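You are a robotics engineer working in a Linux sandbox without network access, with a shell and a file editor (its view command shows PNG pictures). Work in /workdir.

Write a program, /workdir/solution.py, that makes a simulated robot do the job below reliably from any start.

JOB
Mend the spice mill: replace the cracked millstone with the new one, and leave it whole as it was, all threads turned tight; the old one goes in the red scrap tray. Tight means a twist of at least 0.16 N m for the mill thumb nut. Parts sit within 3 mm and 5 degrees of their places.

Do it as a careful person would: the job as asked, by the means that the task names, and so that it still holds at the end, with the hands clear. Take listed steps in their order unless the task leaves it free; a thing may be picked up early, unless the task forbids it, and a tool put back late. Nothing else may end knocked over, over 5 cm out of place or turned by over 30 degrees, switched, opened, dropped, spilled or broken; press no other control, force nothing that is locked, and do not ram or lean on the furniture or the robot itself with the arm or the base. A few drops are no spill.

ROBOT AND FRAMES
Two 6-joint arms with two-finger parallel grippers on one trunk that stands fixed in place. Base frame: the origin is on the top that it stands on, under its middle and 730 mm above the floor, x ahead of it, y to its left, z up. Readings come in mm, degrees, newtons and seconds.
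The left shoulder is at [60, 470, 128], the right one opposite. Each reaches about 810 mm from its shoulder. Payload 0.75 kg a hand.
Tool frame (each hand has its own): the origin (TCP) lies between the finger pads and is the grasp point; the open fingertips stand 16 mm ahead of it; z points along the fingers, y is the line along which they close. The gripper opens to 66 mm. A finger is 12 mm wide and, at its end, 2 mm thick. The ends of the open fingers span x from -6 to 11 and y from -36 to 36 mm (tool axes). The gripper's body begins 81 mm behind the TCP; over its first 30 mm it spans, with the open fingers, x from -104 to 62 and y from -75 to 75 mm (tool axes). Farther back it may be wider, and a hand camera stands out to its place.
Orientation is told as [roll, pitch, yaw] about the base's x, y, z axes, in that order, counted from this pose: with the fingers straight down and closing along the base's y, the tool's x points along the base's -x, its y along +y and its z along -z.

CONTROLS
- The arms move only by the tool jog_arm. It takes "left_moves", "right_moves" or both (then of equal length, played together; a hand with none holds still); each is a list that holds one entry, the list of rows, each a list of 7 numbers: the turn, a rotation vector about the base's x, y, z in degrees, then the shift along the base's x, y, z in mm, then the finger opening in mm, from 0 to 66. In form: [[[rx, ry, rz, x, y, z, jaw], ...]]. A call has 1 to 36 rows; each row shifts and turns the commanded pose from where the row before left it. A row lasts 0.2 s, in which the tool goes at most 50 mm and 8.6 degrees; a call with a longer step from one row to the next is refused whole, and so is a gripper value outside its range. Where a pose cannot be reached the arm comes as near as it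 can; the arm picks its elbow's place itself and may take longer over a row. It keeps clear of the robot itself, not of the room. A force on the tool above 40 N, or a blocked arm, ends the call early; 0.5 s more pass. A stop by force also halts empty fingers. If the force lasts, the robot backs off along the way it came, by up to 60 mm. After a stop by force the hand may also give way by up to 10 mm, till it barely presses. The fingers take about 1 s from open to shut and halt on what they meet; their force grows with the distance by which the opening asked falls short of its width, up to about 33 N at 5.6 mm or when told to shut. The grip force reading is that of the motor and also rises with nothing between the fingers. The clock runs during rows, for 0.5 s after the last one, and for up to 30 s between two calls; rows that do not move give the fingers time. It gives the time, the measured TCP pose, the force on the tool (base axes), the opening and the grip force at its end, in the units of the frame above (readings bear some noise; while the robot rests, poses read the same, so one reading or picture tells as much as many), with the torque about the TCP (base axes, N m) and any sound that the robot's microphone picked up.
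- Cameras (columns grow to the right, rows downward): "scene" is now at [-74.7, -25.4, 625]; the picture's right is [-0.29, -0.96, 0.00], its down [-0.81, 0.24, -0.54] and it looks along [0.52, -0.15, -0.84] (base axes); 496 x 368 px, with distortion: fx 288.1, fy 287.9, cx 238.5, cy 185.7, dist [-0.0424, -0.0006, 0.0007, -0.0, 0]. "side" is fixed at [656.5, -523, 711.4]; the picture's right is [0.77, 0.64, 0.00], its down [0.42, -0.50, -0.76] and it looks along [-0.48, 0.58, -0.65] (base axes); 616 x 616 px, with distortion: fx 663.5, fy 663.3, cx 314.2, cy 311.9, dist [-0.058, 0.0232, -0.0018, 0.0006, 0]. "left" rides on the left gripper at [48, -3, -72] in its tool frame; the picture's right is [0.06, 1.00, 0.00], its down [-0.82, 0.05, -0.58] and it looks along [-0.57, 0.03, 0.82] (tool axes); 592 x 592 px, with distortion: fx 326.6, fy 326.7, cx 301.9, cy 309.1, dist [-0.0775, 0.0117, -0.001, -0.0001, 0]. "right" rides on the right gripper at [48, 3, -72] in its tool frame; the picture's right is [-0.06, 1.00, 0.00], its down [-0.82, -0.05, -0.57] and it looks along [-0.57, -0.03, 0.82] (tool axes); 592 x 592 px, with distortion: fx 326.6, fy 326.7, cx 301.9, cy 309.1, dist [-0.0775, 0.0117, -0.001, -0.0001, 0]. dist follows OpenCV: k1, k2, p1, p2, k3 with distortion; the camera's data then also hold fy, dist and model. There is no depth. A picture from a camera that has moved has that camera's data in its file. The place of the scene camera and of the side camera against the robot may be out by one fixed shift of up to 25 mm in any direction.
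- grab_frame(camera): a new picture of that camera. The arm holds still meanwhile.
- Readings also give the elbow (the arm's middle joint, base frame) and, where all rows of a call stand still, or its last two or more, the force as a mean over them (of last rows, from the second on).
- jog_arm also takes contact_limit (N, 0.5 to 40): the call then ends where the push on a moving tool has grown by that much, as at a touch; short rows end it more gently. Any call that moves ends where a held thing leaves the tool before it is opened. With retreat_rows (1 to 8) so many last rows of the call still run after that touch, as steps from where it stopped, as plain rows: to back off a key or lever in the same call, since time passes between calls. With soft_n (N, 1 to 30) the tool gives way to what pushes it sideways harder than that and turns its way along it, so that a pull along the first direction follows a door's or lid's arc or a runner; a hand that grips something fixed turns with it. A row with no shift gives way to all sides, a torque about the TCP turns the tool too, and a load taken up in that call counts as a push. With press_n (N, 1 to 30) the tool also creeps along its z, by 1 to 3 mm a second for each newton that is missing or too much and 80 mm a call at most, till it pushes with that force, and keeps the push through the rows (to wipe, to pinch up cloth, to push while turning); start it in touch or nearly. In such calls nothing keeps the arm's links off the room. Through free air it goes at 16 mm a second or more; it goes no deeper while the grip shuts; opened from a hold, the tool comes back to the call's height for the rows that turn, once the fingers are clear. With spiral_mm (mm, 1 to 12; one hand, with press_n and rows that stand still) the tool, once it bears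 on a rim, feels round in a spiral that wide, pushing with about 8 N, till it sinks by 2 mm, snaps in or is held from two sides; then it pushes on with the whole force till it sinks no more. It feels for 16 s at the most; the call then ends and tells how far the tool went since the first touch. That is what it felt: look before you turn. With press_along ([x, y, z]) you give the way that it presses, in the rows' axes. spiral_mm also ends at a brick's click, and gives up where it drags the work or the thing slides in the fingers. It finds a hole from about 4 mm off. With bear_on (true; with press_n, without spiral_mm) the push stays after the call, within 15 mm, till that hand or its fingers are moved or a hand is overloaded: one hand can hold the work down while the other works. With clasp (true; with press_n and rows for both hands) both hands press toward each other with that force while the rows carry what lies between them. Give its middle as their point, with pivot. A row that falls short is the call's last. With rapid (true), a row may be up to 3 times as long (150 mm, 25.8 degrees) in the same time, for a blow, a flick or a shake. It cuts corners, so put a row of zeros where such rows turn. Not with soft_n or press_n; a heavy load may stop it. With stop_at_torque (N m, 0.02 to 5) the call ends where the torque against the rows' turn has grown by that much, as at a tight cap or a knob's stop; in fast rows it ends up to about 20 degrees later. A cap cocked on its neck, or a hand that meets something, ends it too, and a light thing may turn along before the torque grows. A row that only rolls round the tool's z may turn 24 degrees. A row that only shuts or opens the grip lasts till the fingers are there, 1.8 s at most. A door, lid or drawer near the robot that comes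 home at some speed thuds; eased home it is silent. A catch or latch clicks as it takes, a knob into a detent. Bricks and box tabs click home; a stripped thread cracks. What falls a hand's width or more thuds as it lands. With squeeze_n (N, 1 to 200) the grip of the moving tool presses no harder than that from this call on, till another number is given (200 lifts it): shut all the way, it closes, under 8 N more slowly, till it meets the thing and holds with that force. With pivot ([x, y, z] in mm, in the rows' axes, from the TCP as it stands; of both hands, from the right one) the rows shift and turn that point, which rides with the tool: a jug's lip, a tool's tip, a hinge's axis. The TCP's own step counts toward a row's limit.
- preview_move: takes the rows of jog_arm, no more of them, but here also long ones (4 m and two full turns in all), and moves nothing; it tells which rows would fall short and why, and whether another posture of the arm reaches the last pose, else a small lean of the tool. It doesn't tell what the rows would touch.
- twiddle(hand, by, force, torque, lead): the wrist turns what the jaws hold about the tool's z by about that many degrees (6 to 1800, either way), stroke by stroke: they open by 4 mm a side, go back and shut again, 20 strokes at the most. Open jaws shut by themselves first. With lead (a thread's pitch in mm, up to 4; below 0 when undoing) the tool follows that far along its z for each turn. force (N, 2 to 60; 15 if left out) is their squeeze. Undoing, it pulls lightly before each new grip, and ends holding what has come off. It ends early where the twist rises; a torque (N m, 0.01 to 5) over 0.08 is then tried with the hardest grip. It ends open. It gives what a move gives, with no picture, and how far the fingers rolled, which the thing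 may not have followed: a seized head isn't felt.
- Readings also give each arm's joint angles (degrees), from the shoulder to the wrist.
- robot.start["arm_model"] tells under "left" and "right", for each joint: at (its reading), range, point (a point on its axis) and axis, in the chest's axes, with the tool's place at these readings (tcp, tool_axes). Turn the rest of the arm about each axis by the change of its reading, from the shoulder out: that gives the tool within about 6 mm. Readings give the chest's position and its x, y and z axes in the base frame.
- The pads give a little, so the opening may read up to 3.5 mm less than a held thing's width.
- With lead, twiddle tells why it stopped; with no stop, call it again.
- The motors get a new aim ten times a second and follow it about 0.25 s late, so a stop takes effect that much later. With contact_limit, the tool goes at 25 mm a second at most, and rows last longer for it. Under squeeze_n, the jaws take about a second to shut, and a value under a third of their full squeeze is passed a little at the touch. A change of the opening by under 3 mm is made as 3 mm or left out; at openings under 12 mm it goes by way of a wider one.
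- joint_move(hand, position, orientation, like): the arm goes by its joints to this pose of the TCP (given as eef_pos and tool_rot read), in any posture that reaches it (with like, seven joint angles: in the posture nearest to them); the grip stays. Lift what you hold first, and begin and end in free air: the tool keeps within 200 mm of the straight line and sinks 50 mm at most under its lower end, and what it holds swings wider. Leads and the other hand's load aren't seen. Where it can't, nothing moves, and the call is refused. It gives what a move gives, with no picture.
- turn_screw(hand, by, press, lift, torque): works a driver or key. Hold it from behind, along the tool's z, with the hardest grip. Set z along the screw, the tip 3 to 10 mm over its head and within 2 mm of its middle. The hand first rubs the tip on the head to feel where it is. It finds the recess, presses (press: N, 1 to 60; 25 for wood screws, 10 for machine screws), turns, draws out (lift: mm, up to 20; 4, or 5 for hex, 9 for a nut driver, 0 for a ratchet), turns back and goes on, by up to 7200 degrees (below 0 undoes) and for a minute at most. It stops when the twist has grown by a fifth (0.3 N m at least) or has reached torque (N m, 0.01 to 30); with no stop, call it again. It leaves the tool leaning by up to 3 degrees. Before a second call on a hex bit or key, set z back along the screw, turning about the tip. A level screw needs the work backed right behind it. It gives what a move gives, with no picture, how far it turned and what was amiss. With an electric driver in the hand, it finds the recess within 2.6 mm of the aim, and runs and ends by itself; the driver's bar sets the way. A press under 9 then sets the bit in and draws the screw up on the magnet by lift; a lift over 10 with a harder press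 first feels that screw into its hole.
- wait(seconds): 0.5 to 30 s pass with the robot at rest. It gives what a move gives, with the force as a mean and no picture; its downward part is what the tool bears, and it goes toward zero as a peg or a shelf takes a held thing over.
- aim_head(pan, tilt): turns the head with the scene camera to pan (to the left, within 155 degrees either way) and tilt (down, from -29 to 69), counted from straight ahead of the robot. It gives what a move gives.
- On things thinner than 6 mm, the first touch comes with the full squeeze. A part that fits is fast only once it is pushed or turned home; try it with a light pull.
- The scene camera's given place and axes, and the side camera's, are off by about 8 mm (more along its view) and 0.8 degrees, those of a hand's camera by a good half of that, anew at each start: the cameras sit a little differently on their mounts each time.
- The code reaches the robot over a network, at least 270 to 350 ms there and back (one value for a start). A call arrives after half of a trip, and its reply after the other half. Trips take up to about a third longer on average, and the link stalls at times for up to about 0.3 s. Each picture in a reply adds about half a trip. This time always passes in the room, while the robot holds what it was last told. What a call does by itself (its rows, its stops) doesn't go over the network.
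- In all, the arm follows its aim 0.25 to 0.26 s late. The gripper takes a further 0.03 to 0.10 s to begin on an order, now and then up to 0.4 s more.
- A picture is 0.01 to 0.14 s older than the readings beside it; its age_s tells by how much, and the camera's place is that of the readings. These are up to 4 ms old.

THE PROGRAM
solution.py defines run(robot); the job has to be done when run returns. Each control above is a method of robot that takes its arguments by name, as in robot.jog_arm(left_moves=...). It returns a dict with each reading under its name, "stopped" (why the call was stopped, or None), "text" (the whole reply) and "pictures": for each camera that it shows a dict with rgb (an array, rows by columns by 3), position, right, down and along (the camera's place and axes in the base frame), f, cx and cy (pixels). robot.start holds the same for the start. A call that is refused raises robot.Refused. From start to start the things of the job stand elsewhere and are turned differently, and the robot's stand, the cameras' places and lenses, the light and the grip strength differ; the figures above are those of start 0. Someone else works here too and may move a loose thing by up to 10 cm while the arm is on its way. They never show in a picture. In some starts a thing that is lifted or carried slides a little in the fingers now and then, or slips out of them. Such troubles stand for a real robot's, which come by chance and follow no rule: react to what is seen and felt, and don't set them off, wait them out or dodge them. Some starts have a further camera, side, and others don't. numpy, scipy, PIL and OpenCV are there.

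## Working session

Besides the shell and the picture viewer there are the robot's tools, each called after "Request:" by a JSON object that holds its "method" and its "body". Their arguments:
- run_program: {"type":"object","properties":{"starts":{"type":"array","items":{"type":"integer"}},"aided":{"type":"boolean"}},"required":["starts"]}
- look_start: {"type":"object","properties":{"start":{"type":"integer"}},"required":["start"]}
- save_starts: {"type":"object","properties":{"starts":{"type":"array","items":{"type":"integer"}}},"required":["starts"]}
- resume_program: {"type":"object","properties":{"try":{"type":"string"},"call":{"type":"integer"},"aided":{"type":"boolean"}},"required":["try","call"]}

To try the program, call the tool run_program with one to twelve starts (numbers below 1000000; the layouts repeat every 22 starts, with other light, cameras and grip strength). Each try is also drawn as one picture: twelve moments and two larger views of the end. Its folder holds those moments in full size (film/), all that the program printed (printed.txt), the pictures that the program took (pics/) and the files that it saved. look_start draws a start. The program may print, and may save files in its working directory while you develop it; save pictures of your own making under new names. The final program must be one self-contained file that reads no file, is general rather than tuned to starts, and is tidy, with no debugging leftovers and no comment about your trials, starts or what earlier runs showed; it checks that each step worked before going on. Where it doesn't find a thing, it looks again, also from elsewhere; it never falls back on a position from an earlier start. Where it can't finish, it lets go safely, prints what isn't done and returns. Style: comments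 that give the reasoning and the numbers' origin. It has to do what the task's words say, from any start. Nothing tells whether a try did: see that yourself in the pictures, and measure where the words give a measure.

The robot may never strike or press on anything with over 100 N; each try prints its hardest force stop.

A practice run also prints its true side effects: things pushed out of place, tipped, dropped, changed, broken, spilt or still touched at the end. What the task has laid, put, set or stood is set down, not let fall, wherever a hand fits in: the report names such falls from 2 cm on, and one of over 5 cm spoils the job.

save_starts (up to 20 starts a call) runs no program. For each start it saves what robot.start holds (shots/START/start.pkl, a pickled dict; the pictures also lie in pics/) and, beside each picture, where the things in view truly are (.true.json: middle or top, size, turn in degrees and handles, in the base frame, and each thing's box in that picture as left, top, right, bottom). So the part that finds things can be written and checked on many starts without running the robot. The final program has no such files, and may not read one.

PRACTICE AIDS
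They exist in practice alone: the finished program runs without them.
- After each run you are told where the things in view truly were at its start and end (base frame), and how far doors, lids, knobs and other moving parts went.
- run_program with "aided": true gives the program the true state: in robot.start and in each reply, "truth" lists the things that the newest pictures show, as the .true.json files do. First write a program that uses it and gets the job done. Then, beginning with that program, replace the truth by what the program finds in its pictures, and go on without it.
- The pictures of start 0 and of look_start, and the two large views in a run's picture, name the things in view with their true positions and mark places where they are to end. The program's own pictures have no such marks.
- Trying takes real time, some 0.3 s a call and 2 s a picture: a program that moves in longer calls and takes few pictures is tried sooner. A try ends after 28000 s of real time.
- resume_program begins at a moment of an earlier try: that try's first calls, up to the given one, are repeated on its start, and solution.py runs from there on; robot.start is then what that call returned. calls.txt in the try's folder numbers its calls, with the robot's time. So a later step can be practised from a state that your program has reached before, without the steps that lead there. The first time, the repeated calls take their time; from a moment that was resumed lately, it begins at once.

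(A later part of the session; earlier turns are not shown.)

View /workdir/tmp/m.png

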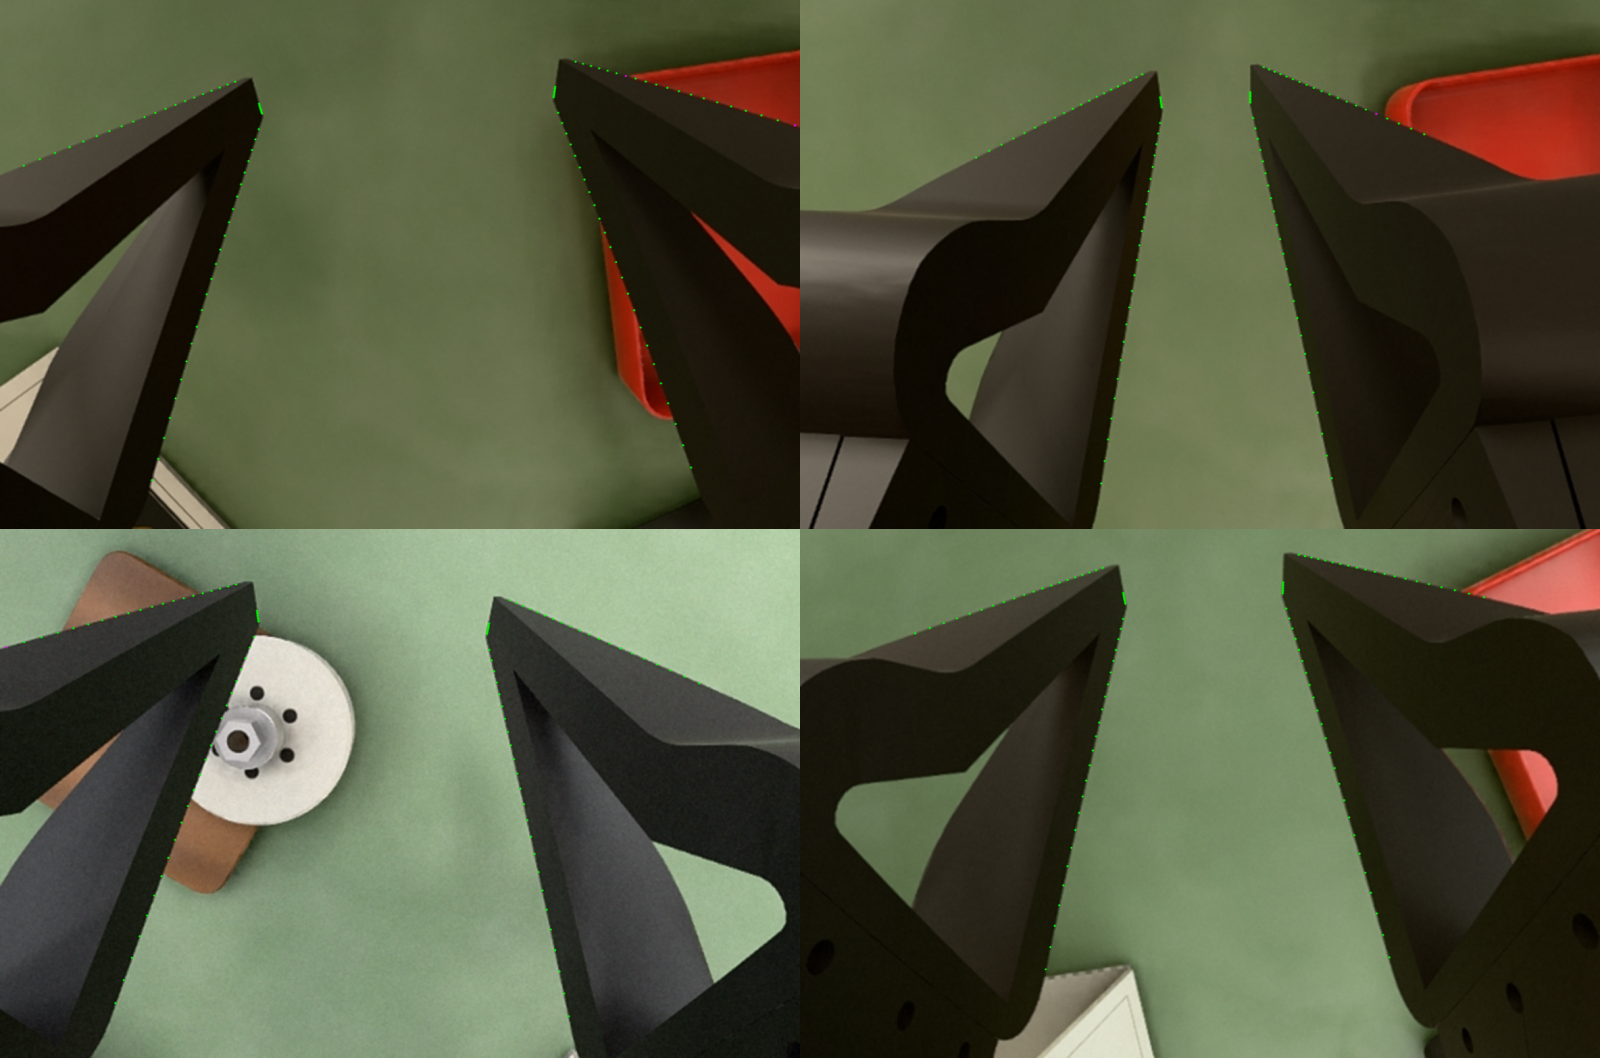

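```bash
cd /workdir; ls; ls src tmp runs; cat src/a_geom.py; cat src/b_shape.py
```

```text
pics
runs
shots
solution.py
src
start0
tmp
runs:
002_start1
003_start10
004_start10
005_start1
005_start10
005_start4
005_start9
006_start1
006_start10
006_start4
007_start10
007_start4

src:
a_geom.py
b_shape.py
c_parts.py
d_view.py

tmp:
base.py
cal1.pkl
cal1.py
cal2.py
ctl0.py
dev.py
e1.py
e2.py
e3.py
e4.py
e5.py
fing.py
geo1.py
ident.py
ident2.py
ident3.py
kin0.py
m.png
m1.png
m2.png
mont.py
scenes.png
sides.png
t1.py
tile.py
vis0.py
import cv2
import numpy as np
from scipy.optimize import least_squares
from scipy.spatial.transform import Rotation

# --------------------------------------------------------------------------
# Geometry.  Millimetres and degrees throughout; a pose is a 4 x 4 matrix.
# --------------------------------------------------------------------------

UP = np.array([0.0, 0.0, 1.0])
FINGERS_DOWN = np.diag([-1.0, 1.0, -1.0])   # the tool at roll = pitch = yaw = 0


class Trouble(Exception):
    """A step did not work out."""


def turn(vector):
    """Rotation matrix of a rotation vector."""
    return cv2.Rodrigues(np.radians(np.asarray(vector, float)))[0]


def turn_vector(matrix):
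    return Rotation.from_matrix(matrix[:3, :3]).as_rotvec(degrees=True)


def pose(place=(0, 0, 0), rotation=None):
    matrix = np.eye(4)
    matrix[:3, 3] = place
    if rotation is not None:
        matrix[:3, :3] = rotation
    return matrix


def upright(place, yaw=0.0):
    return pose(place, turn([0, 0, yaw]))


def raised(matrix, height):
    """The pose moved up along the base's z."""
    return pose(height * UP) @ matrix


def inverse(matrix):
    back = matrix[:3, :3].T
    return pose(-back @ matrix[:3, 3], back)


def carry(matrix, points):
    return np.asarray(points, float) @ matrix[:3, :3].T + matrix[:3, 3]


def nudged(matrix, change, pivot):
    """The pose turned by change[3:] about a pivot, then shifted by change[:3]."""
    rotation = turn(change[3:])
    return pose(pivot - rotation @ pivot + change[:3], rotation) @ matrix


def squared(matrix):
    """The nearest true rotation to a matrix of rounded numbers."""
    left, _, right = np.linalg.svd(matrix)
    return left @ right


def bearing(vector):
    return np.degrees(np.arctan2(vector[1], vector[0]))


def heading(angle):
    return np.array([np.cos(np.radians(angle)), np.sin(np.radians(angle)), 0.0])


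def yaw_of(matrix):
    return bearing(matrix[:3, 0])


def tilt_of(matrix):
    return np.degrees(np.arccos(np.clip(matrix[2, 2], -1, 1)))


def wrap(angle, period=360.0):
    return (angle + period / 2) % period - period / 2


def length(vectors):
    return np.linalg.norm(vectors, axis=-1)


# --------------------------------------------------------------------------
# Shapes: where a part is solid, and which edges it shows to a camera.
# --------------------------------------------------------------------------

SKIN = 0.35   # solids are shrunk by this much so that they don't hide their own edges


def line(start, end, spacing=2.5):
    """Points and tangents along a straight edge."""
    start, end = np.array(start, float), np.array(end, float)
    count = max(3, int(length(end - start) / spacing))
    share = (np.arange(count) + 0.5) / count
    return (start + share[:, None] * (end - start),
            np.tile((end - start) / length(end - start), (count, 1)))


def ring(radius, z, centre=(0, 0)):
    count = int(14 + 1.3 * radius)
    angle = np.arange(count) * 2 * np.pi / count
    cos, sin = np.cos(angle), np.sin(angle)
    return (np.column_stack([centre[0] + radius * cos, centre[1] + radius * sin, np.full(count, z)]),
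            np.column_stack([-sin, cos, 0 * angle]))


class Lathe:
    """A turned body.  Its profile is a loop of (radius, z, marks): 'r' marks a
    corner that shows as a ring, 'w' an outer wall from there to the next corner."""

    def __init__(self, profile, centre=(0.0, 0.0)):
        self.profile, self.centre = profile, np.array(centre, float)
        corners = np.array([corner[:2] for corner in profile], float)
        self.low = corners[:, 1].min() - 1
        cells = (corners - [0, self.low]) * 8
        grid = np.zeros((int(cells[:, 1].max()) + 9, int(cells[:, 0].max()) + 9), np.uint8)
        cv2.fillPoly(grid, [np.round(cells).astype(np.int32)], 1)
        self.grid = cv2.distanceTransform(grid, cv2.DIST_L2, 3) > 8 * SKIN + 1

    def solid(self, points):
        radius = np.hypot(points[..., 0] - self.centre[0], points[..., 1] - self.centre[1])
        column = np.minimum(radius * 8, self.grid.shape[1] - 1).astype(int)
        row = np.clip((points[..., 2] - self.low) * 8, 0, self.grid.shape[0] - 1).astype(int)
        return self.grid[row, column]

    def edges(self, eye):
        found = []
        away = eye[:2] - self.centre
        for (r0, z0, marks), (r1, z1, _) in zip(self.profile, self.profile[1:] + self.profile[:1]):
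            if 'r' in marks:
                found.append(ring(r0, z0, self.centre))
            if 'w' in marks:
                # A cone's outline is where the line of sight grazes it.
                cosine = (r0 + (r1 - r0) * (eye[2] - z0) / (z1 - z0)) / max(length(away), 1e-6)
                for sign in (1, -1) if abs(cosine) < 1 else ():
                    out = heading(bearing(away) + sign * np.degrees(np.arccos(cosine)))[:2]
                    found.append(line([*(self.centre + r0 * out), z0], [*(self.centre + r1 * out), z1]))
        return found


class Prism:
    """An upright prism on a convex outline (corners counter-clockwise).  Corners
    that are rounded on the real part are left out of the edges by 'trim'."""

    def __init__(self, corners, z0, z1, levels, trim=0.0, spacing=2.5):
        self.corners, self.z0, self.z1 = np.array(corners, float), z0, z1
        ends = np.roll(self.corners, -1, 0)
        along = (ends - self.corners) / length(ends - self.corners)[:, None]
        self.normals = along[:, ::-1] * [1, -1]
        self.offsets = (self.normals * self.corners).sum(1)
        self.lines = [line([*a, z], [*b, z], spacing) for z in levels
                      for a, b in zip(self.corners + trim * along, ends - trim * along)]
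        if not trim:
            self.lines += [line([*corner, z0], [*corner, z1], spacing) for corner in self.corners]

    def solid(self, points):
        within = (points[..., 2] > self.z0 + SKIN) & (points[..., 2] < self.z1 - SKIN)
        within[within] = (points[within][:, :2] @ self.normals.T < self.offsets - SKIN).all(-1)
        return within

    def edges(self, eye):
        return self.lines


def polygon(sides, across_flats, first_flat=0.0):
    radius = across_flats / 2 / np.cos(np.pi / sides)
    return [radius * heading(first_flat + (k + 0.5) * 360 / sides)[:2] for k in range(sides)]


class Shape:
    """Bodies that move as one, each with its pose in the shape's frame."""

    def __init__(self, bodies, height):
        self.bodies = [body if isinstance(body, tuple) else (body, np.eye(4)) for body in bodies]
        self.height = height

    def solid(self, points):
        return np.any([body.solid(carry(inverse(at), points)) for body, at in self.bodies], 0)

    def edges(self, eye):
        return [(carry(at, points), tangents @ at[:3, :3].T) for body, at in self.bodies
                for points, tangents in body.edges(carry(inverse(at), eye))]


class Fingers:
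    """Both fingers in the tool frame.  The corners were triangulated from hand
    camera pictures at several openings: the tip, 16 mm ahead of the TCP, spans
    x = -1.5 to 8.4; the inner face recedes by 1 in 10 and the back by 4.4 in 10."""

    height = 0.0

    def __init__(self, opening):
        self.half = opening / 2

    def solid(self, points):
        x, y, back = points[..., 0], abs(points[..., 1]) - self.half, 16 - points[..., 2]
        bulge = np.clip(back - 38, 0, 12) * 1.2
        return ((back > -0.7) & (back < 75) & (y > 0.1 * back - 0.7) & (y < 2.2 + 0.46 * back + bulge)
                & (x > -2.3 - 0.37 * back) & (x < 9.2 + 0.2 * back + bulge))

    def edges(self, eye):
        edges = [line([7.0, 0, 16], [0.0, 0, 16], 1.0),
                 line([-2.25, 0.11, 13.9], [-25.8, 6.7, -50], 3.0),
                 line([8.7, 2.08, 14.3], [16.45, 19.5, -25], 2.0)]
        return [((points + [0, self.half, 0]) * [1, sign, 1], tangents * [1, sign, 1])
                for sign in (1, -1) for points, tangents in edges]
```

```bash
cd /workdir; cat src/c_parts.py; cat src/d_view.py; cat tmp/dev.py; cat tmp/t1.py
```

```text
BASE = Shape([Prism(polygon(4, 132), 0, 30.3, (0, 30.3), trim=10, spacing=6),
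              Prism(polygon(4, 127), 30, 34.2, (34.2,), trim=10, spacing=6),
              Lathe([(0, 34, ''), (42, 34, 'w'), (42, 52, 'r'), (4, 52, 'w'), (4, 163, 'r'), (0, 163, '')])], 163)
HOOD = Shape([Lathe([(45, 0, ''), (49.6, 0, ''), (49.6, 2.5, 'r'), (47, 2.6, 'w'), (47, 44.7, 'rw'), (23.1, 55, 'rw'),
                     (23.1, 68, 'r'), (20.5, 68, 'r'), (20.5, 53, ''), (45, 42, '')])], 68)
HOPPER = Shape([Lathe([(18, 0, ''), (20, 0, 'rw'), (20, 10, ''), (23, 10, 'w'), (29, 18.6, 'w'), (29, 35.7, 'r'),
                       (26.6, 35.7, 'r'), (26.6, 19.5, ''), (18, 10, '')])], 36)
SLEEVE = Shape([Lathe([(4.5, 0, ''), (9.95, 0, 'w'), (9.95, 55.5, ''), (4.5, 55.5, '')])], 66)
CRANK = Shape([Lathe([(4.5, 0, ''), (12.5, 0, 'rw'), (12.5, 12, ''), (4.5, 12, '')]),
               Prism([(8, -8), (70, -8), (70, 8), (8, 8)], 2, 10, (), trim=5),
               Lathe([(0, 10, ''), (11.5, 10, ''), (11.5, 38, ''), (0, 38, '')], (65, 0))], 12)
NUT = Shape([Lathe([(4.1, 0, ''), (11, 0, 'rw'), (11, 4, ''), (14.9, 4, 'w'), (14.9, 13.5, ''), (14.06, 15, 'r'),
                    (4.1, 15, 'r')])], 15)
WHOLE = Shape([BASE]+[(s, pose(z * UP)) for s, z in ((HOOD, 34), (HOPPER, 92), (SLEEVE, 85), (CRANK, 140.5), (NUT, 153))], 168)


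# --------------------------------------------------------------------------
# Pictures, and fitting a shape's edges to them.
# --------------------------------------------------------------------------

class Fit:
    """A pose found in a picture.  'support' is the share of the edge points that
    should be in sight and do lie on an edge, 'spread' the covariance of the pose."""

    def __init__(self, at, support=0.0, count=0, score=0.0, spread=None):
        self.at, self.support, self.count, self.score, self.spread = at, support, count, score, spread


class View:
    """One picture with its camera.  'at' is the camera's pose (x right, y down,
    z ahead) and 'blinds' lists the (shape, pose) pairs that may hide things."""

    def __init__(self, picture):
        self.rgb = np.ascontiguousarray(picture['rgb'][..., :3])
        self.size = np.array(self.rgb.shape[1::-1])
        self.focal = np.array([picture['f'], picture.get('fy', picture['f'])], float)
        self.middle = np.array([picture['cx'], picture['cy']], float)
        self.lens = np.array(picture.get('dist', np.zeros(5)), float)
        self.at = pose(picture['position'],
                       squared(np.column_stack([picture[axis] for axis in ('right', 'down', 'along')])))
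        self.blinds = []
        # The square root gives edges in the shade a weight like that of lit ones.
        self.tone = cv2.GaussianBlur(16 * np.sqrt(self.rgb.astype(np.float32) + 4), (0, 0), 0.7)
        self.ridges = {}

    def project(self, points):
        local = (np.asarray(points, float) - self.at[:3, 3]) @ self.at[:3, :3]
        depth = np.maximum(local[..., 2], 1.0)
        x, y = local[..., 0] / depth, local[..., 1] / depth
        r2 = np.minimum(x * x + y * y, 3.0)
        k1, k2, p1, p2, k3 = self.lens
        gain = 1 + r2 * (k1 + r2 * (k2 + r2 * k3))
        return np.stack([x * gain + 2 * p1 * x * y + p2 * (r2 + 2 * x * x),
                         y * gain + 2 * p2 * x * y + p1 * (r2 + 2 * y * y)], -1) * self.focal + self.middle

    def on_level(self, pixels, z):
        """Where the rays through these pixels meet the height z."""
        matrix = np.array([[self.focal[0], 0, self.middle[0]], [0, self.focal[1], self.middle[1]], [0, 0, 1]])
        flat = cv2.undistortPoints(np.asarray(pixels, float).reshape(-1, 1, 2), matrix, self.lens)[:, 0]
        rays = np.column_stack([flat, np.ones(len(flat))]) @ self.at[:3, :3].T
        return self.at[:3, 3] + rays * ((z - self.at[2, 3]) / np.minimum(rays[:, 2], -1e-3))[:, None]

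    def holds(self, pixels, margin=0):
        return ((pixels >= margin) & (pixels <= self.size - 1 - margin)).all(-1)

    def in_sight(self, points, blinds):
        """Which points lie in the picture with no solid between them and the lens."""
        seen = self.holds(self.project(points), 5)
        towards = self.at[:3, 3] - points
        far = length(towards)
        # Fine steps near the point, where its own part hides it; coarser ones beyond.
        steps = np.cumsum(np.linspace(0.6, 3.4, 130))
        for shape, at in blinds:
            ids = np.flatnonzero(seen)
            share = np.minimum(steps / far[ids, None], 0.9)
            path = points[ids, None] + share[..., None] * towards[ids, None]
            seen[ids] = ~shape.solid(carry(inverse(at), path)).any(1)
        return seen

    def outline(self, shape, at, blinds=()):
        """The shape's edge points in sight, in its own frame, with their tangents."""
        edges = shape.edges(carry(inverse(at), self.at[:3, 3]))
        points, tangents = (np.vstack(part) for part in zip(*edges))
        own = [] if isinstance(shape, Fingers) else [(shape, at)]
        seen = self.in_sight(carry(at, points), own + list(blinds) + self.blinds)
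        return points[seen], tangents[seen]

    def across(self, points, tangents, at):
        """Pixels of edge points, and unit normals of the edges there."""
        pixels = self.project(carry(at, points))
        along = self.project(carry(at, points + 0.1 * tangents)) - pixels
        return pixels, along[:, ::-1] * [1, -1] / (length(along)[:, None] + 1e-9)

    def steps_across(self, pixels, normals, reach):
        """Offsets and weights of the four clearest colour steps along each normal."""
        offsets = np.arange(-reach - 1, reach + 1.01, 0.5)
        probes = pixels[:, None] + offsets[:, None] * normals[:, None]
        along = (normals[:, ::-1] * [1, -1])[:, None]
        profile = sum(cv2.remap(self.tone, (probes + k * along).astype(np.float32), None, cv2.INTER_LINEAR,
                                borderMode=cv2.BORDER_REPLICATE) for k in (-1.5, -0.5, 0.5, 1.5)) / 4
        slope = length(profile[:, 2:] - profile[:, :-2])
        before, here, after = slope[:, :-2], slope[:, 1:-1], slope[:, 2:]
        peaks = np.where((here >= after) & (here > before), here, 0)
        exact = offsets[2:-2] + 0.25 * (before - after) / np.minimum(before - 2 * here + after, -1e-6)
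        best = np.argsort(-peaks, 1)[:, :4]
        strength = np.take_along_axis(peaks, best, 1)
        # Grain stays under a slope of about 2.5 a pixel; from 14 on a step is beyond doubt.
        weight = np.sqrt(np.clip((strength - 2.5) / 11.5, 0, 1))
        return np.where(strength > 0, np.take_along_axis(exact, best, 1), 0), weight

    def ridge_maps(self, slack):
        """Edge strength for eight directions, each edge widened by 'slack' pixels."""
        if slack not in self.ridges:
            soft = cv2.GaussianBlur(self.tone, (0, 0), 1.0)
            dx, dy = cv2.Sobel(soft, -1, 1, 0) / 8, cv2.Sobel(soft, -1, 0, 1) / 8
            slopes = np.array([length(dx * np.float32(c) + dy * np.float32(s))
                               for c, s, _ in (heading(22.5 * k) for k in range(8))])
            clear = np.sqrt(np.clip((slopes - 1.5) / 9, 0, 1)) * (slopes / (slopes.max(0) + 1e-6)) ** 8
            disc = cv2.getStructuringElement(cv2.MORPH_ELLIPSE, (2 * slack + 1,) * 2)
            self.ridges[slack] = np.array([cv2.blur(cv2.dilate(layer, disc), (slack + 1 | 1,) * 2)
                                           for layer in clear])
        return self.ridges[slack]

    def sweep(self, shape, guess, shifts, blinds=(), slack=2, keep=4):
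        """Coarse search: the best few distinct poses among the guess's shifts."""
        points, tangents = self.outline(shape, guess, blinds)
        if len(points) < 10:
            return [(0.0, guess)]
        points, tangents = (part[::len(points) // 250 + 1] for part in (points, tangents))
        normals = self.across(points, tangents, guess)[1]
        layer = np.round(np.degrees(np.arctan2(normals[:, 1], normals[:, 0])) / 22.5).astype(int) % 8
        pixels = np.round(self.project(carry(guess, points) + shifts[:, None])).astype(int)
        inside = self.holds(pixels)
        pixels = np.clip(pixels, 0, self.size - 1)
        scores = (self.ridge_maps(slack)[layer, pixels[..., 1], pixels[..., 0]] * inside).mean(1)
        found = []
        for _ in range(keep):
            best = scores.argmax()
            if scores[best] <= 0:
                break
            found.append((scores[best], pose(shifts[best]) @ guess))
            scores[abs(pixels[:, ::10] - pixels[best, ::10]).max(-1).mean(1) < 2 * slack + 1] = 0
        return found or [(0.0, guess)]

    def refine(self, shape, start, prior, doubt, blinds=(), reaches=(7, 4, 2.5)):
        """Pull the shape's edges onto the picture's.  'doubt' gives the standard
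        deviations of the prior pose: three shifts, three turns about its middle."""
        at, stiffness = start, np.diag(1 / np.asarray(doubt, float) ** 2)
        middle = shape.height / 2 * UP
        for stage, reach in enumerate(reaches):
            if stage != 1:
                points, tangents = self.outline(shape, at, blinds)
            if len(points) < 10:
                return Fit(start)
            anchors, normals = self.across(points, tangents, at)
            offsets, weights = self.steps_across(anchors, normals, reach)
            rows = np.arange(len(points))
            for width in reach * np.array([0.6, 0.45, 0.33, 0.27]):
                world, pivot = carry(at, points), carry(at, middle)
                pixels = self.project(world)
                gaps = offsets - ((pixels - anchors) * normals).sum(1)[:, None]
                belief = weights * np.exp(-0.5 * (gaps / width) ** 2)
                choice = belief.argmax(1)
                gap, belief = gaps[rows, choice], belief[rows, choice]
                moves = [np.broadcast_to(axis, world.shape) for axis in np.eye(3)]
                moves += [np.cross(np.radians(axis), world - pivot) for axis in np.eye(3)]
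                slopes = np.column_stack([((self.project(world + 0.05 * move) - pixels) * normals).sum(1) / 0.05
                                          for move in moves])
                # Neighbouring points share their errors, so each counts as if good to 1.5 px.
                weighted = slopes.T * belief / 1.5 ** 2
                strayed = np.r_[pivot - carry(prior, middle), turn_vector(at @ inverse(prior))]
                firmness = weighted @ slopes + stiffness
                at = nudged(at, np.linalg.solve(firmness, weighted @ gap - stiffness @ strayed), pivot)
        support = np.mean((abs(gap) < 1.0) & (belief > 0.15))
        penalty = 0.5 * strayed @ stiffness @ strayed
        return Fit(at, support, len(points), (belief.sum() - penalty) / (len(points) + 10), np.linalg.inv(firmness))

    def find(self, shape, prior, doubt, within=0.0, yaws=(0,), blinds=(), tries=3):
        """Search up to 'within' mm sideways and over some yaws, then refine."""
        starts = [(1.0, prior)]
        if within:
            # Steps of about three pixels, coarser (with wider edges) for a wide search.
            pixel = length(carry(prior, shape.height / 2 * UP) - self.at[:3, 3]) / self.focal[0]
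            slack = int(np.clip(within / pixel / 25, 2, 5))
            ticks = np.arange(0, within + 1e-6, 1.4 * slack * pixel)
            ticks = np.r_[-ticks[:0:-1], ticks]
            shifts = np.array([(x, y, 0) for x in ticks for y in ticks])
            starts = [start for yaw in yaws for start in
                      self.sweep(shape, prior @ upright((0, 0, 0), yaw), shifts, blinds, slack, tries)]
            starts = sorted(starts, key=lambda start: -start[0])[:tries]
        return max((self.refine(shape, start, prior, doubt, blinds) for _, start in starts),
                   key=lambda fit: fit.score)


import sys, glob, pickle, time
sys.path.insert(0,'/workdir/tmp')
from mont import mont
for _f in sorted(glob.glob('/workdir/src/[a-y]_*.py')): exec(compile(open(_f).read(),_f,'exec'))
np.set_printoptions(suppress=True,precision=2,linewidth=190)
def load(run): return pickle.load(open(f'/workdir/runs/{run}/log.pkl','rb'))
def frames(run,cam=None):
    L=load(run); out=[]; last=None
    for i,(n,k,o) in enumerate(L):
        if 'left_eef_pos' in o: last=o
        if n=='grab_frame' and (cam is None or k['camera']==cam): out.append(dict(i=i,cam=k['camera'],pic=o['pictures'][k['camera']],read=last,truth={t['name']:t for t in o.get('truth',[])}))
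    return out
def overlay(v,items,zoom=2,crop=None,rot=True):
    im=cv2.resize(v.rgb,None,fx=zoom,fy=zoom,interpolation=cv2.INTER_CUBIC); allp=[]
    for it in items:
        shape,at=it[:2]; P,T=v.outline(shape,at,it[2] if len(it)>2 else ())
        if len(P)==0: continue
        px,n=v.across(P,T,at); off,w=v.steps_across(px,n,2.5); ok=((abs(off)<1)&(w>.2)).any(1); allp.append(px)
        for p,o in zip(px,ok): cv2.circle(im,tuple(np.round(((p+.5)*zoom-.5)*8).astype(int)),8,(0,255,0) if o else (255,0,255),-1,cv2.LINE_AA,3)
    if crop and allp:
        a=np.vstack(allp); c=(a.min(0)+a.max(0))/2; h=min(295,max(60,(a.max(0)-a.min(0)).max()/2+crop)); c=np.clip(c,h,v.size-h); x0,y0=((c-h)*zoom).astype(int); n=int(2*h*zoom); im=im[max(y0,0):y0+n,max(x0,0):x0+n]
    return np.ascontiguousarray(im[::-1,::-1]) if rot else im
from dev import *
ims=[]
for run in ('005_start1','005_start9'):
    for f in frames(run)[:10]:
        v=View(f['pic']); s=f['cam']; tool=pose(f['read'][s+'_eef_pos'],Rotation.from_euler('xyz',f['read'][s+'_tool_rot'],degrees=True).as_matrix()@FINGERS_DOWN)
        v.blinds=[(Fingers(66),tool)]; b=f['truth']['spice mill base']; M=upright(np.array(b['centre'])*[1,1,0],b['yaw'])
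        t=time.time(); r=v.find(WHOLE,M,[15,15,10,4,4,4],30); print(run,r.at[:3,3]-M[:3,3],turn_vector(r.at@inverse(M)),round(r.support,2),r.count,round(r.score,2),np.sqrt(np.diag(r.spread)),round(time.time()-t,2))
        ims.append(overlay(v,[(WHOLE,r.at)],crop=10))
mont([ims[i] for i in (2,8,12,18)],'tmp/m.png',4,450)
```

```bash
cd /workdir; python3 tmp/t1.py; cat tmp/base.py; cat tmp/ctl0.py; cat tmp/mont.py
```

```text
005_start1 [-20.96   3.65  -0.95] [-0.12  2.67  2.7 ] 0.61 416 0.49 [0.12 0.09 0.45 0.11 0.14 0.24] 0.65
005_start1 [-21.58   3.3   -1.57] [0.19 3.19 2.8 ] 0.65 406 0.49 [0.1  0.09 0.41 0.1  0.12 0.22] 0.53
005_start1 [-22.1    2.6    0.81] [-0.59  4.58  2.8 ] 0.76 381 0.56 [0.08 0.09 0.35 0.09 0.08 0.23] 0.55
005_start1 [-19.21   1.94  -1.41] [-0.81  3.36  2.42] 0.53 378 0.43 [0.09 0.09 0.46 0.1  0.11 0.27] 0.56
005_start1 [-18.37   4.08  -2.54] [0.28 2.66 3.28] 0.54 364 0.39 [0.1  0.12 0.43 0.12 0.1  0.33] 0.5
005_start1 [-17.94   1.14   0.88] [-0.72  4.27  0.84] 0.6 444 0.47 [0.1  0.19 0.47 0.18 0.11 0.44] 0.59
005_start1 [-21.3   -1.88   1.75] [-1.16  4.02  2.63] 0.73 419 0.53 [0.12 0.14 0.55 0.12 0.13 0.29] 0.59
005_start1 [-19.69  -0.1    2.35] [-1.02  4.27  0.31] 0.57 457 0.45 [0.1  0.19 0.47 0.18 0.13 0.41] 0.58
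005_start1 [-14.03   4.64  -3.9 ] [-0.32  4.14  0.09] 0.61 420 0.46 [0.11 0.22 0.42 0.2  0.12 0.34] 0.64
005_start1 [-15.59  -3.2    6.99] [-1.3   4.04  3.26] 0.74 454 0.6 [0.12 0.25 0.5  0.16 0.11 0.3 ] 0.6
005_start9 [-0.59 20.04 -2.06] [ 1.97 -2.22  2.55] 0.66 378 0.52 [0.09 0.1  0.36 0.09 0.09 0.28] 0.55
005_start9 [ 2.3  12.82 -2.27] [ 1.19 -2.86  4.17] 0.71 387 0.56 [0.09 0.11 0.35 0.09 0.08 0.23] 0.5
005_start9 [ 8.52  9.59 -2.39] [ 1.18 -3.28  3.45] 0.7 363 0.55 [0.09 0.12 0.37 0.1  0.09 0.33] 0.58
005_start9 [15.13 10.99 -1.52] [ 1.35 -3.72  3.09] 0.74 386 0.59 [0.08 0.1  0.37 0.1  0.09 0.28] 0.55
005_start9 [16.15 16.97 -0.8 ] [ 1.87 -2.9   2.44] 0.57 392 0.48 [0.09 0.13 0.45 0.09 0.11 0.29] 0.56
005_start9 [ 4.23  8.47 -1.47] [ 1.09 -3.48  3.72] 0.73 383 0.57 [0.1  0.22 0.41 0.16 0.09 0.42] 0.56
005_start9 [13.25  1.79 -3.99] [ 0.2  -4.16  1.33] 0.63 409 0.5 [0.09 0.22 0.51 0.15 0.1  0.33] 0.55
005_start9 [ 2.64 12.54 -0.58] [ 1.93 -2.84  3.76] 0.85 374 0.66 [0.1  0.2  0.45 0.12 0.09 0.3 ] 0.65
005_start9 [-2.13  7.61  0.85] [ 0.72 -3.06  0.75] 0.57 296 0.47 [0.16 0.29 0.46 0.23 0.13 0.52] 0.64
005_start9 [ 8.97  2.19 -6.93] [ 0.62 -3.14  4.19] 0.63 441 0.47 [0.13 0.33 0.54 0.24 0.14 0.26] 0.64
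import numpy as np, cv2, pickle, time
from scipy.spatial.transform import Rotation as Rot
R0=np.diag([-1.,1,-1])
def rpy2R(r): return Rot.from_euler('xyz',r,degrees=True).as_matrix()@R0
def R2rpy(R): return Rot.from_matrix(R@R0).as_euler('xyz',degrees=True)
def rv(v): return Rot.from_rotvec(np.asarray(v,float),degrees=True).as_matrix()
def unrv(R): return Rot.from_matrix(R).as_rotvec(degrees=True)
class Log:
    def __init__(s,robot):
        s.r=robot; s.start=robot.start; s.last=robot.start; s.log=[('start',{},robot.start)]; s.Refused=robot.Refused; s.verbose=True
    def __getattr__(s,n):
        f=getattr(s.r,n)
        def g(**k):
            t=time.time()
            o=f(**k)
            s.log.append((n,k,o))
            if 'left_eef_pos' in o: s.last=o
            return o
        return g
    def save(s): pickle.dump(s.log,open('log.pkl','wb'))
class Arm:
    def __init__(s,r,side):
        s.r=r; s.side=side; s.jaw=r.last[side+'_width']
    @property
    def p(s): return np.array(s.r.last[s.side+'_eef_pos'],float)
    @property
    def R(s): return rpy2R(s.r.last[s.side+'_tool_rot'])
    def jog(s,rows,**k):
        return s.r.jog_arm(**{s.side+'_moves':[[list(map(float,x)) for x in rows]]},**k)
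    def by(s,d,w=(0,0,0),jaw=None,step=30,astep=7,still=0,**k):
        if jaw is not None: s.jaw=jaw
        d=np.array(d,float); w=np.array(w,float)
        n=max(1,int(np.ceil(max(np.linalg.norm(d)/step,np.linalg.norm(w)/astep))))
        rows=[[*(w/n),*(d/n),s.jaw]]*n+[[0,0,0,0,0,0,s.jaw]]*still
        while rows:
            o=s.jog(rows[:36],**k); rows=rows[36:]
            if o['stopped']: break
        return o
    def to(s,p,R=None,**k):
        w=unrv(R@s.R.T) if R is not None else (0,0,0)
        return s.by(np.array(p)-s.p,w,**k)
    def show(s,tag=''):
        o=s.r.last; a=s.side
        print(tag,a,'t',o['clock'],o[a+'_eef_pos'],o[a+'_tool_rot'],'F',o[a+'_wrist_force'],'T',o[a+'_wrist_torque'],'w',o[a+'_width'],o[a+'_grip_force'],'q',o[a+'_joint angles'],'STOP' if o['stopped'] else '',o['stopped'] or '')
def truth(o): return {t['name']:t for t in (o['truth'] if isinstance(o['truth'],list) else o['truth']['things'])}
class Kin:
    def __init__(s,start,side):
        m=start['arm_model'][side]; J=[0,1,3,4,5,6]; s.J=J
        s.at=np.array(m['at'])[J]; s.pt=np.array(m['point'])[J]+[0,0,128]; s.ax=np.array(m['axis'])[J]; s.ax/=np.linalg.norm(s.ax,axis=1)[:,None]
        s.tcp=np.array(m['tcp'])+[0,0,128]; u,_,vt=np.linalg.svd(np.array(m['tool_axes']).T); s.R=u@vt
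    def fk(s,q):
        R=np.eye(3); t=np.zeros(3); P=[];A=[]
        for j in range(6):
            P.append(R@s.pt[j]+t); A.append(R@s.ax[j]); Rj=rv(s.ax[j]*(q[j]-s.at[j])); t=t+R@(s.pt[j]-Rj@s.pt[j]); R=R@Rj
        return R@s.tcp+t,R@s.R,np.array(P),np.array(A)
    def ik(s,p,R,q):
        for _ in range(8):
            p1,R1,P,A=s.fk(q); J=np.vstack([np.cross(A,p1-P).T*np.pi/180,A.T]); d=np.linalg.solve(J,np.r_[p-p1,unrv(R@R1.T)]); q=q+d
            if abs(d).max()<1e-3: break
        return q
class Arm2(Arm):
    def __init__(s,r,side):
        Arm.__init__(s,r,side); s.K=Kin(r.start,side); s.L=np.zeros(6); s.d=np.array([.2,.7,.55,.1,.3,.2])
    @property
    def q(s): return s.K.ik(s.p,s.R,np.array(s.r.last[s.side+'_joint angles'])[s.K.J])
    def play(s,qs,**k):
        P=[s.K.fk(q)[:2] for q in qs]
        return s.jog([[*unrv(b[1]@a[1].T),*(b[0]-a[0]),s.jaw] for a,b in zip(P,P[1:])],**k)
    def go(s,p,R,step=20,hold=2,relax=True):
        q=s.q; p0,R0_=s.p,s.R; w=unrv(R@R0_.T); n=int(np.ceil(max(np.linalg.norm(p-p0)/step,np.linalg.norm(w)/6,1e-3))); qs=[q+s.L]; q0=q
        for i in range(1,n+1):
            q1=s.K.ik(p0+(p-p0)*i/n,rv(w*i/n)@R0_,q); s.L=np.clip(s.L+(q1-q)*15,-s.d,s.d); q=q1; qs.append(q+s.L)
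        qs+=[qs[-1]]*hold
        if relax: qs.append(q); s.L=s.L*0
        o=s.play(qs); s.e=q-s.q
        return o
    def band(s,A=2.):
        q=s.q; a=np.array([.6,1,-1,.6,.6,.6])*A; out=[]
        s.play([q,q+a,q+a])
        for sg in (-1,1,-1,1):
            q1=s.q; s.play([q-sg*a,q,q+sg*a,q+sg*a,q+sg*a]); out.append((2*abs(a)-abs(s.q-q1))/2)
        s.d=np.mean(out,0); s.L=s.d*np.sign(a); return out
import sys, numpy as np, cv2
from PIL import Image
def mont(files,out,cols=3,size=592,rot=False,crop=None):
    ims=[]
    for f in files:
        im=np.array(Image.open(f).convert('RGB')) if isinstance(f,str) else f
        if crop: im=im[crop[1]:crop[3],crop[0]:crop[2]]
        if rot: im=im[::-1,::-1]
        h,w=im.shape[:2]
        im=cv2.resize(np.ascontiguousarray(im),(size,int(size*h/w)),interpolation=cv2.INTER_CUBIC if size>w else cv2.INTER_AREA)
        if isinstance(f,str): cv2.putText(im,f.split('/')[-1][:-4],(4,16),0,0.5,(255,255,0),1)
        ims.append(im)
    H=max(i.shape[0] for i in ims)
    ims=[np.vstack([i,np.zeros((H-i.shape[0],size,3),np.uint8)]) for i in ims]
    while len(ims)%cols: ims.append(ims[0]*0)
    Image.fromarray(np.vstack([np.hstack(ims[i:i+cols]) for i in range(0,len(ims),cols)])).save(out)
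if __name__=='__main__':
    import argparse
    a=argparse.ArgumentParser(); a.add_argument('f',nargs='+'); a.add_argument('-o',default='tmp/m.png'); a.add_argument('-c',type=int,default=3); a.add_argument('-s',type=int,default=592); a.add_argument('-r',action='store_true'); a.add_argument('--crop',type=int,nargs=4)
    x=a.parse_args(); mont(x.f,x.o,x.c,x.s,x.r,x.crop)
```

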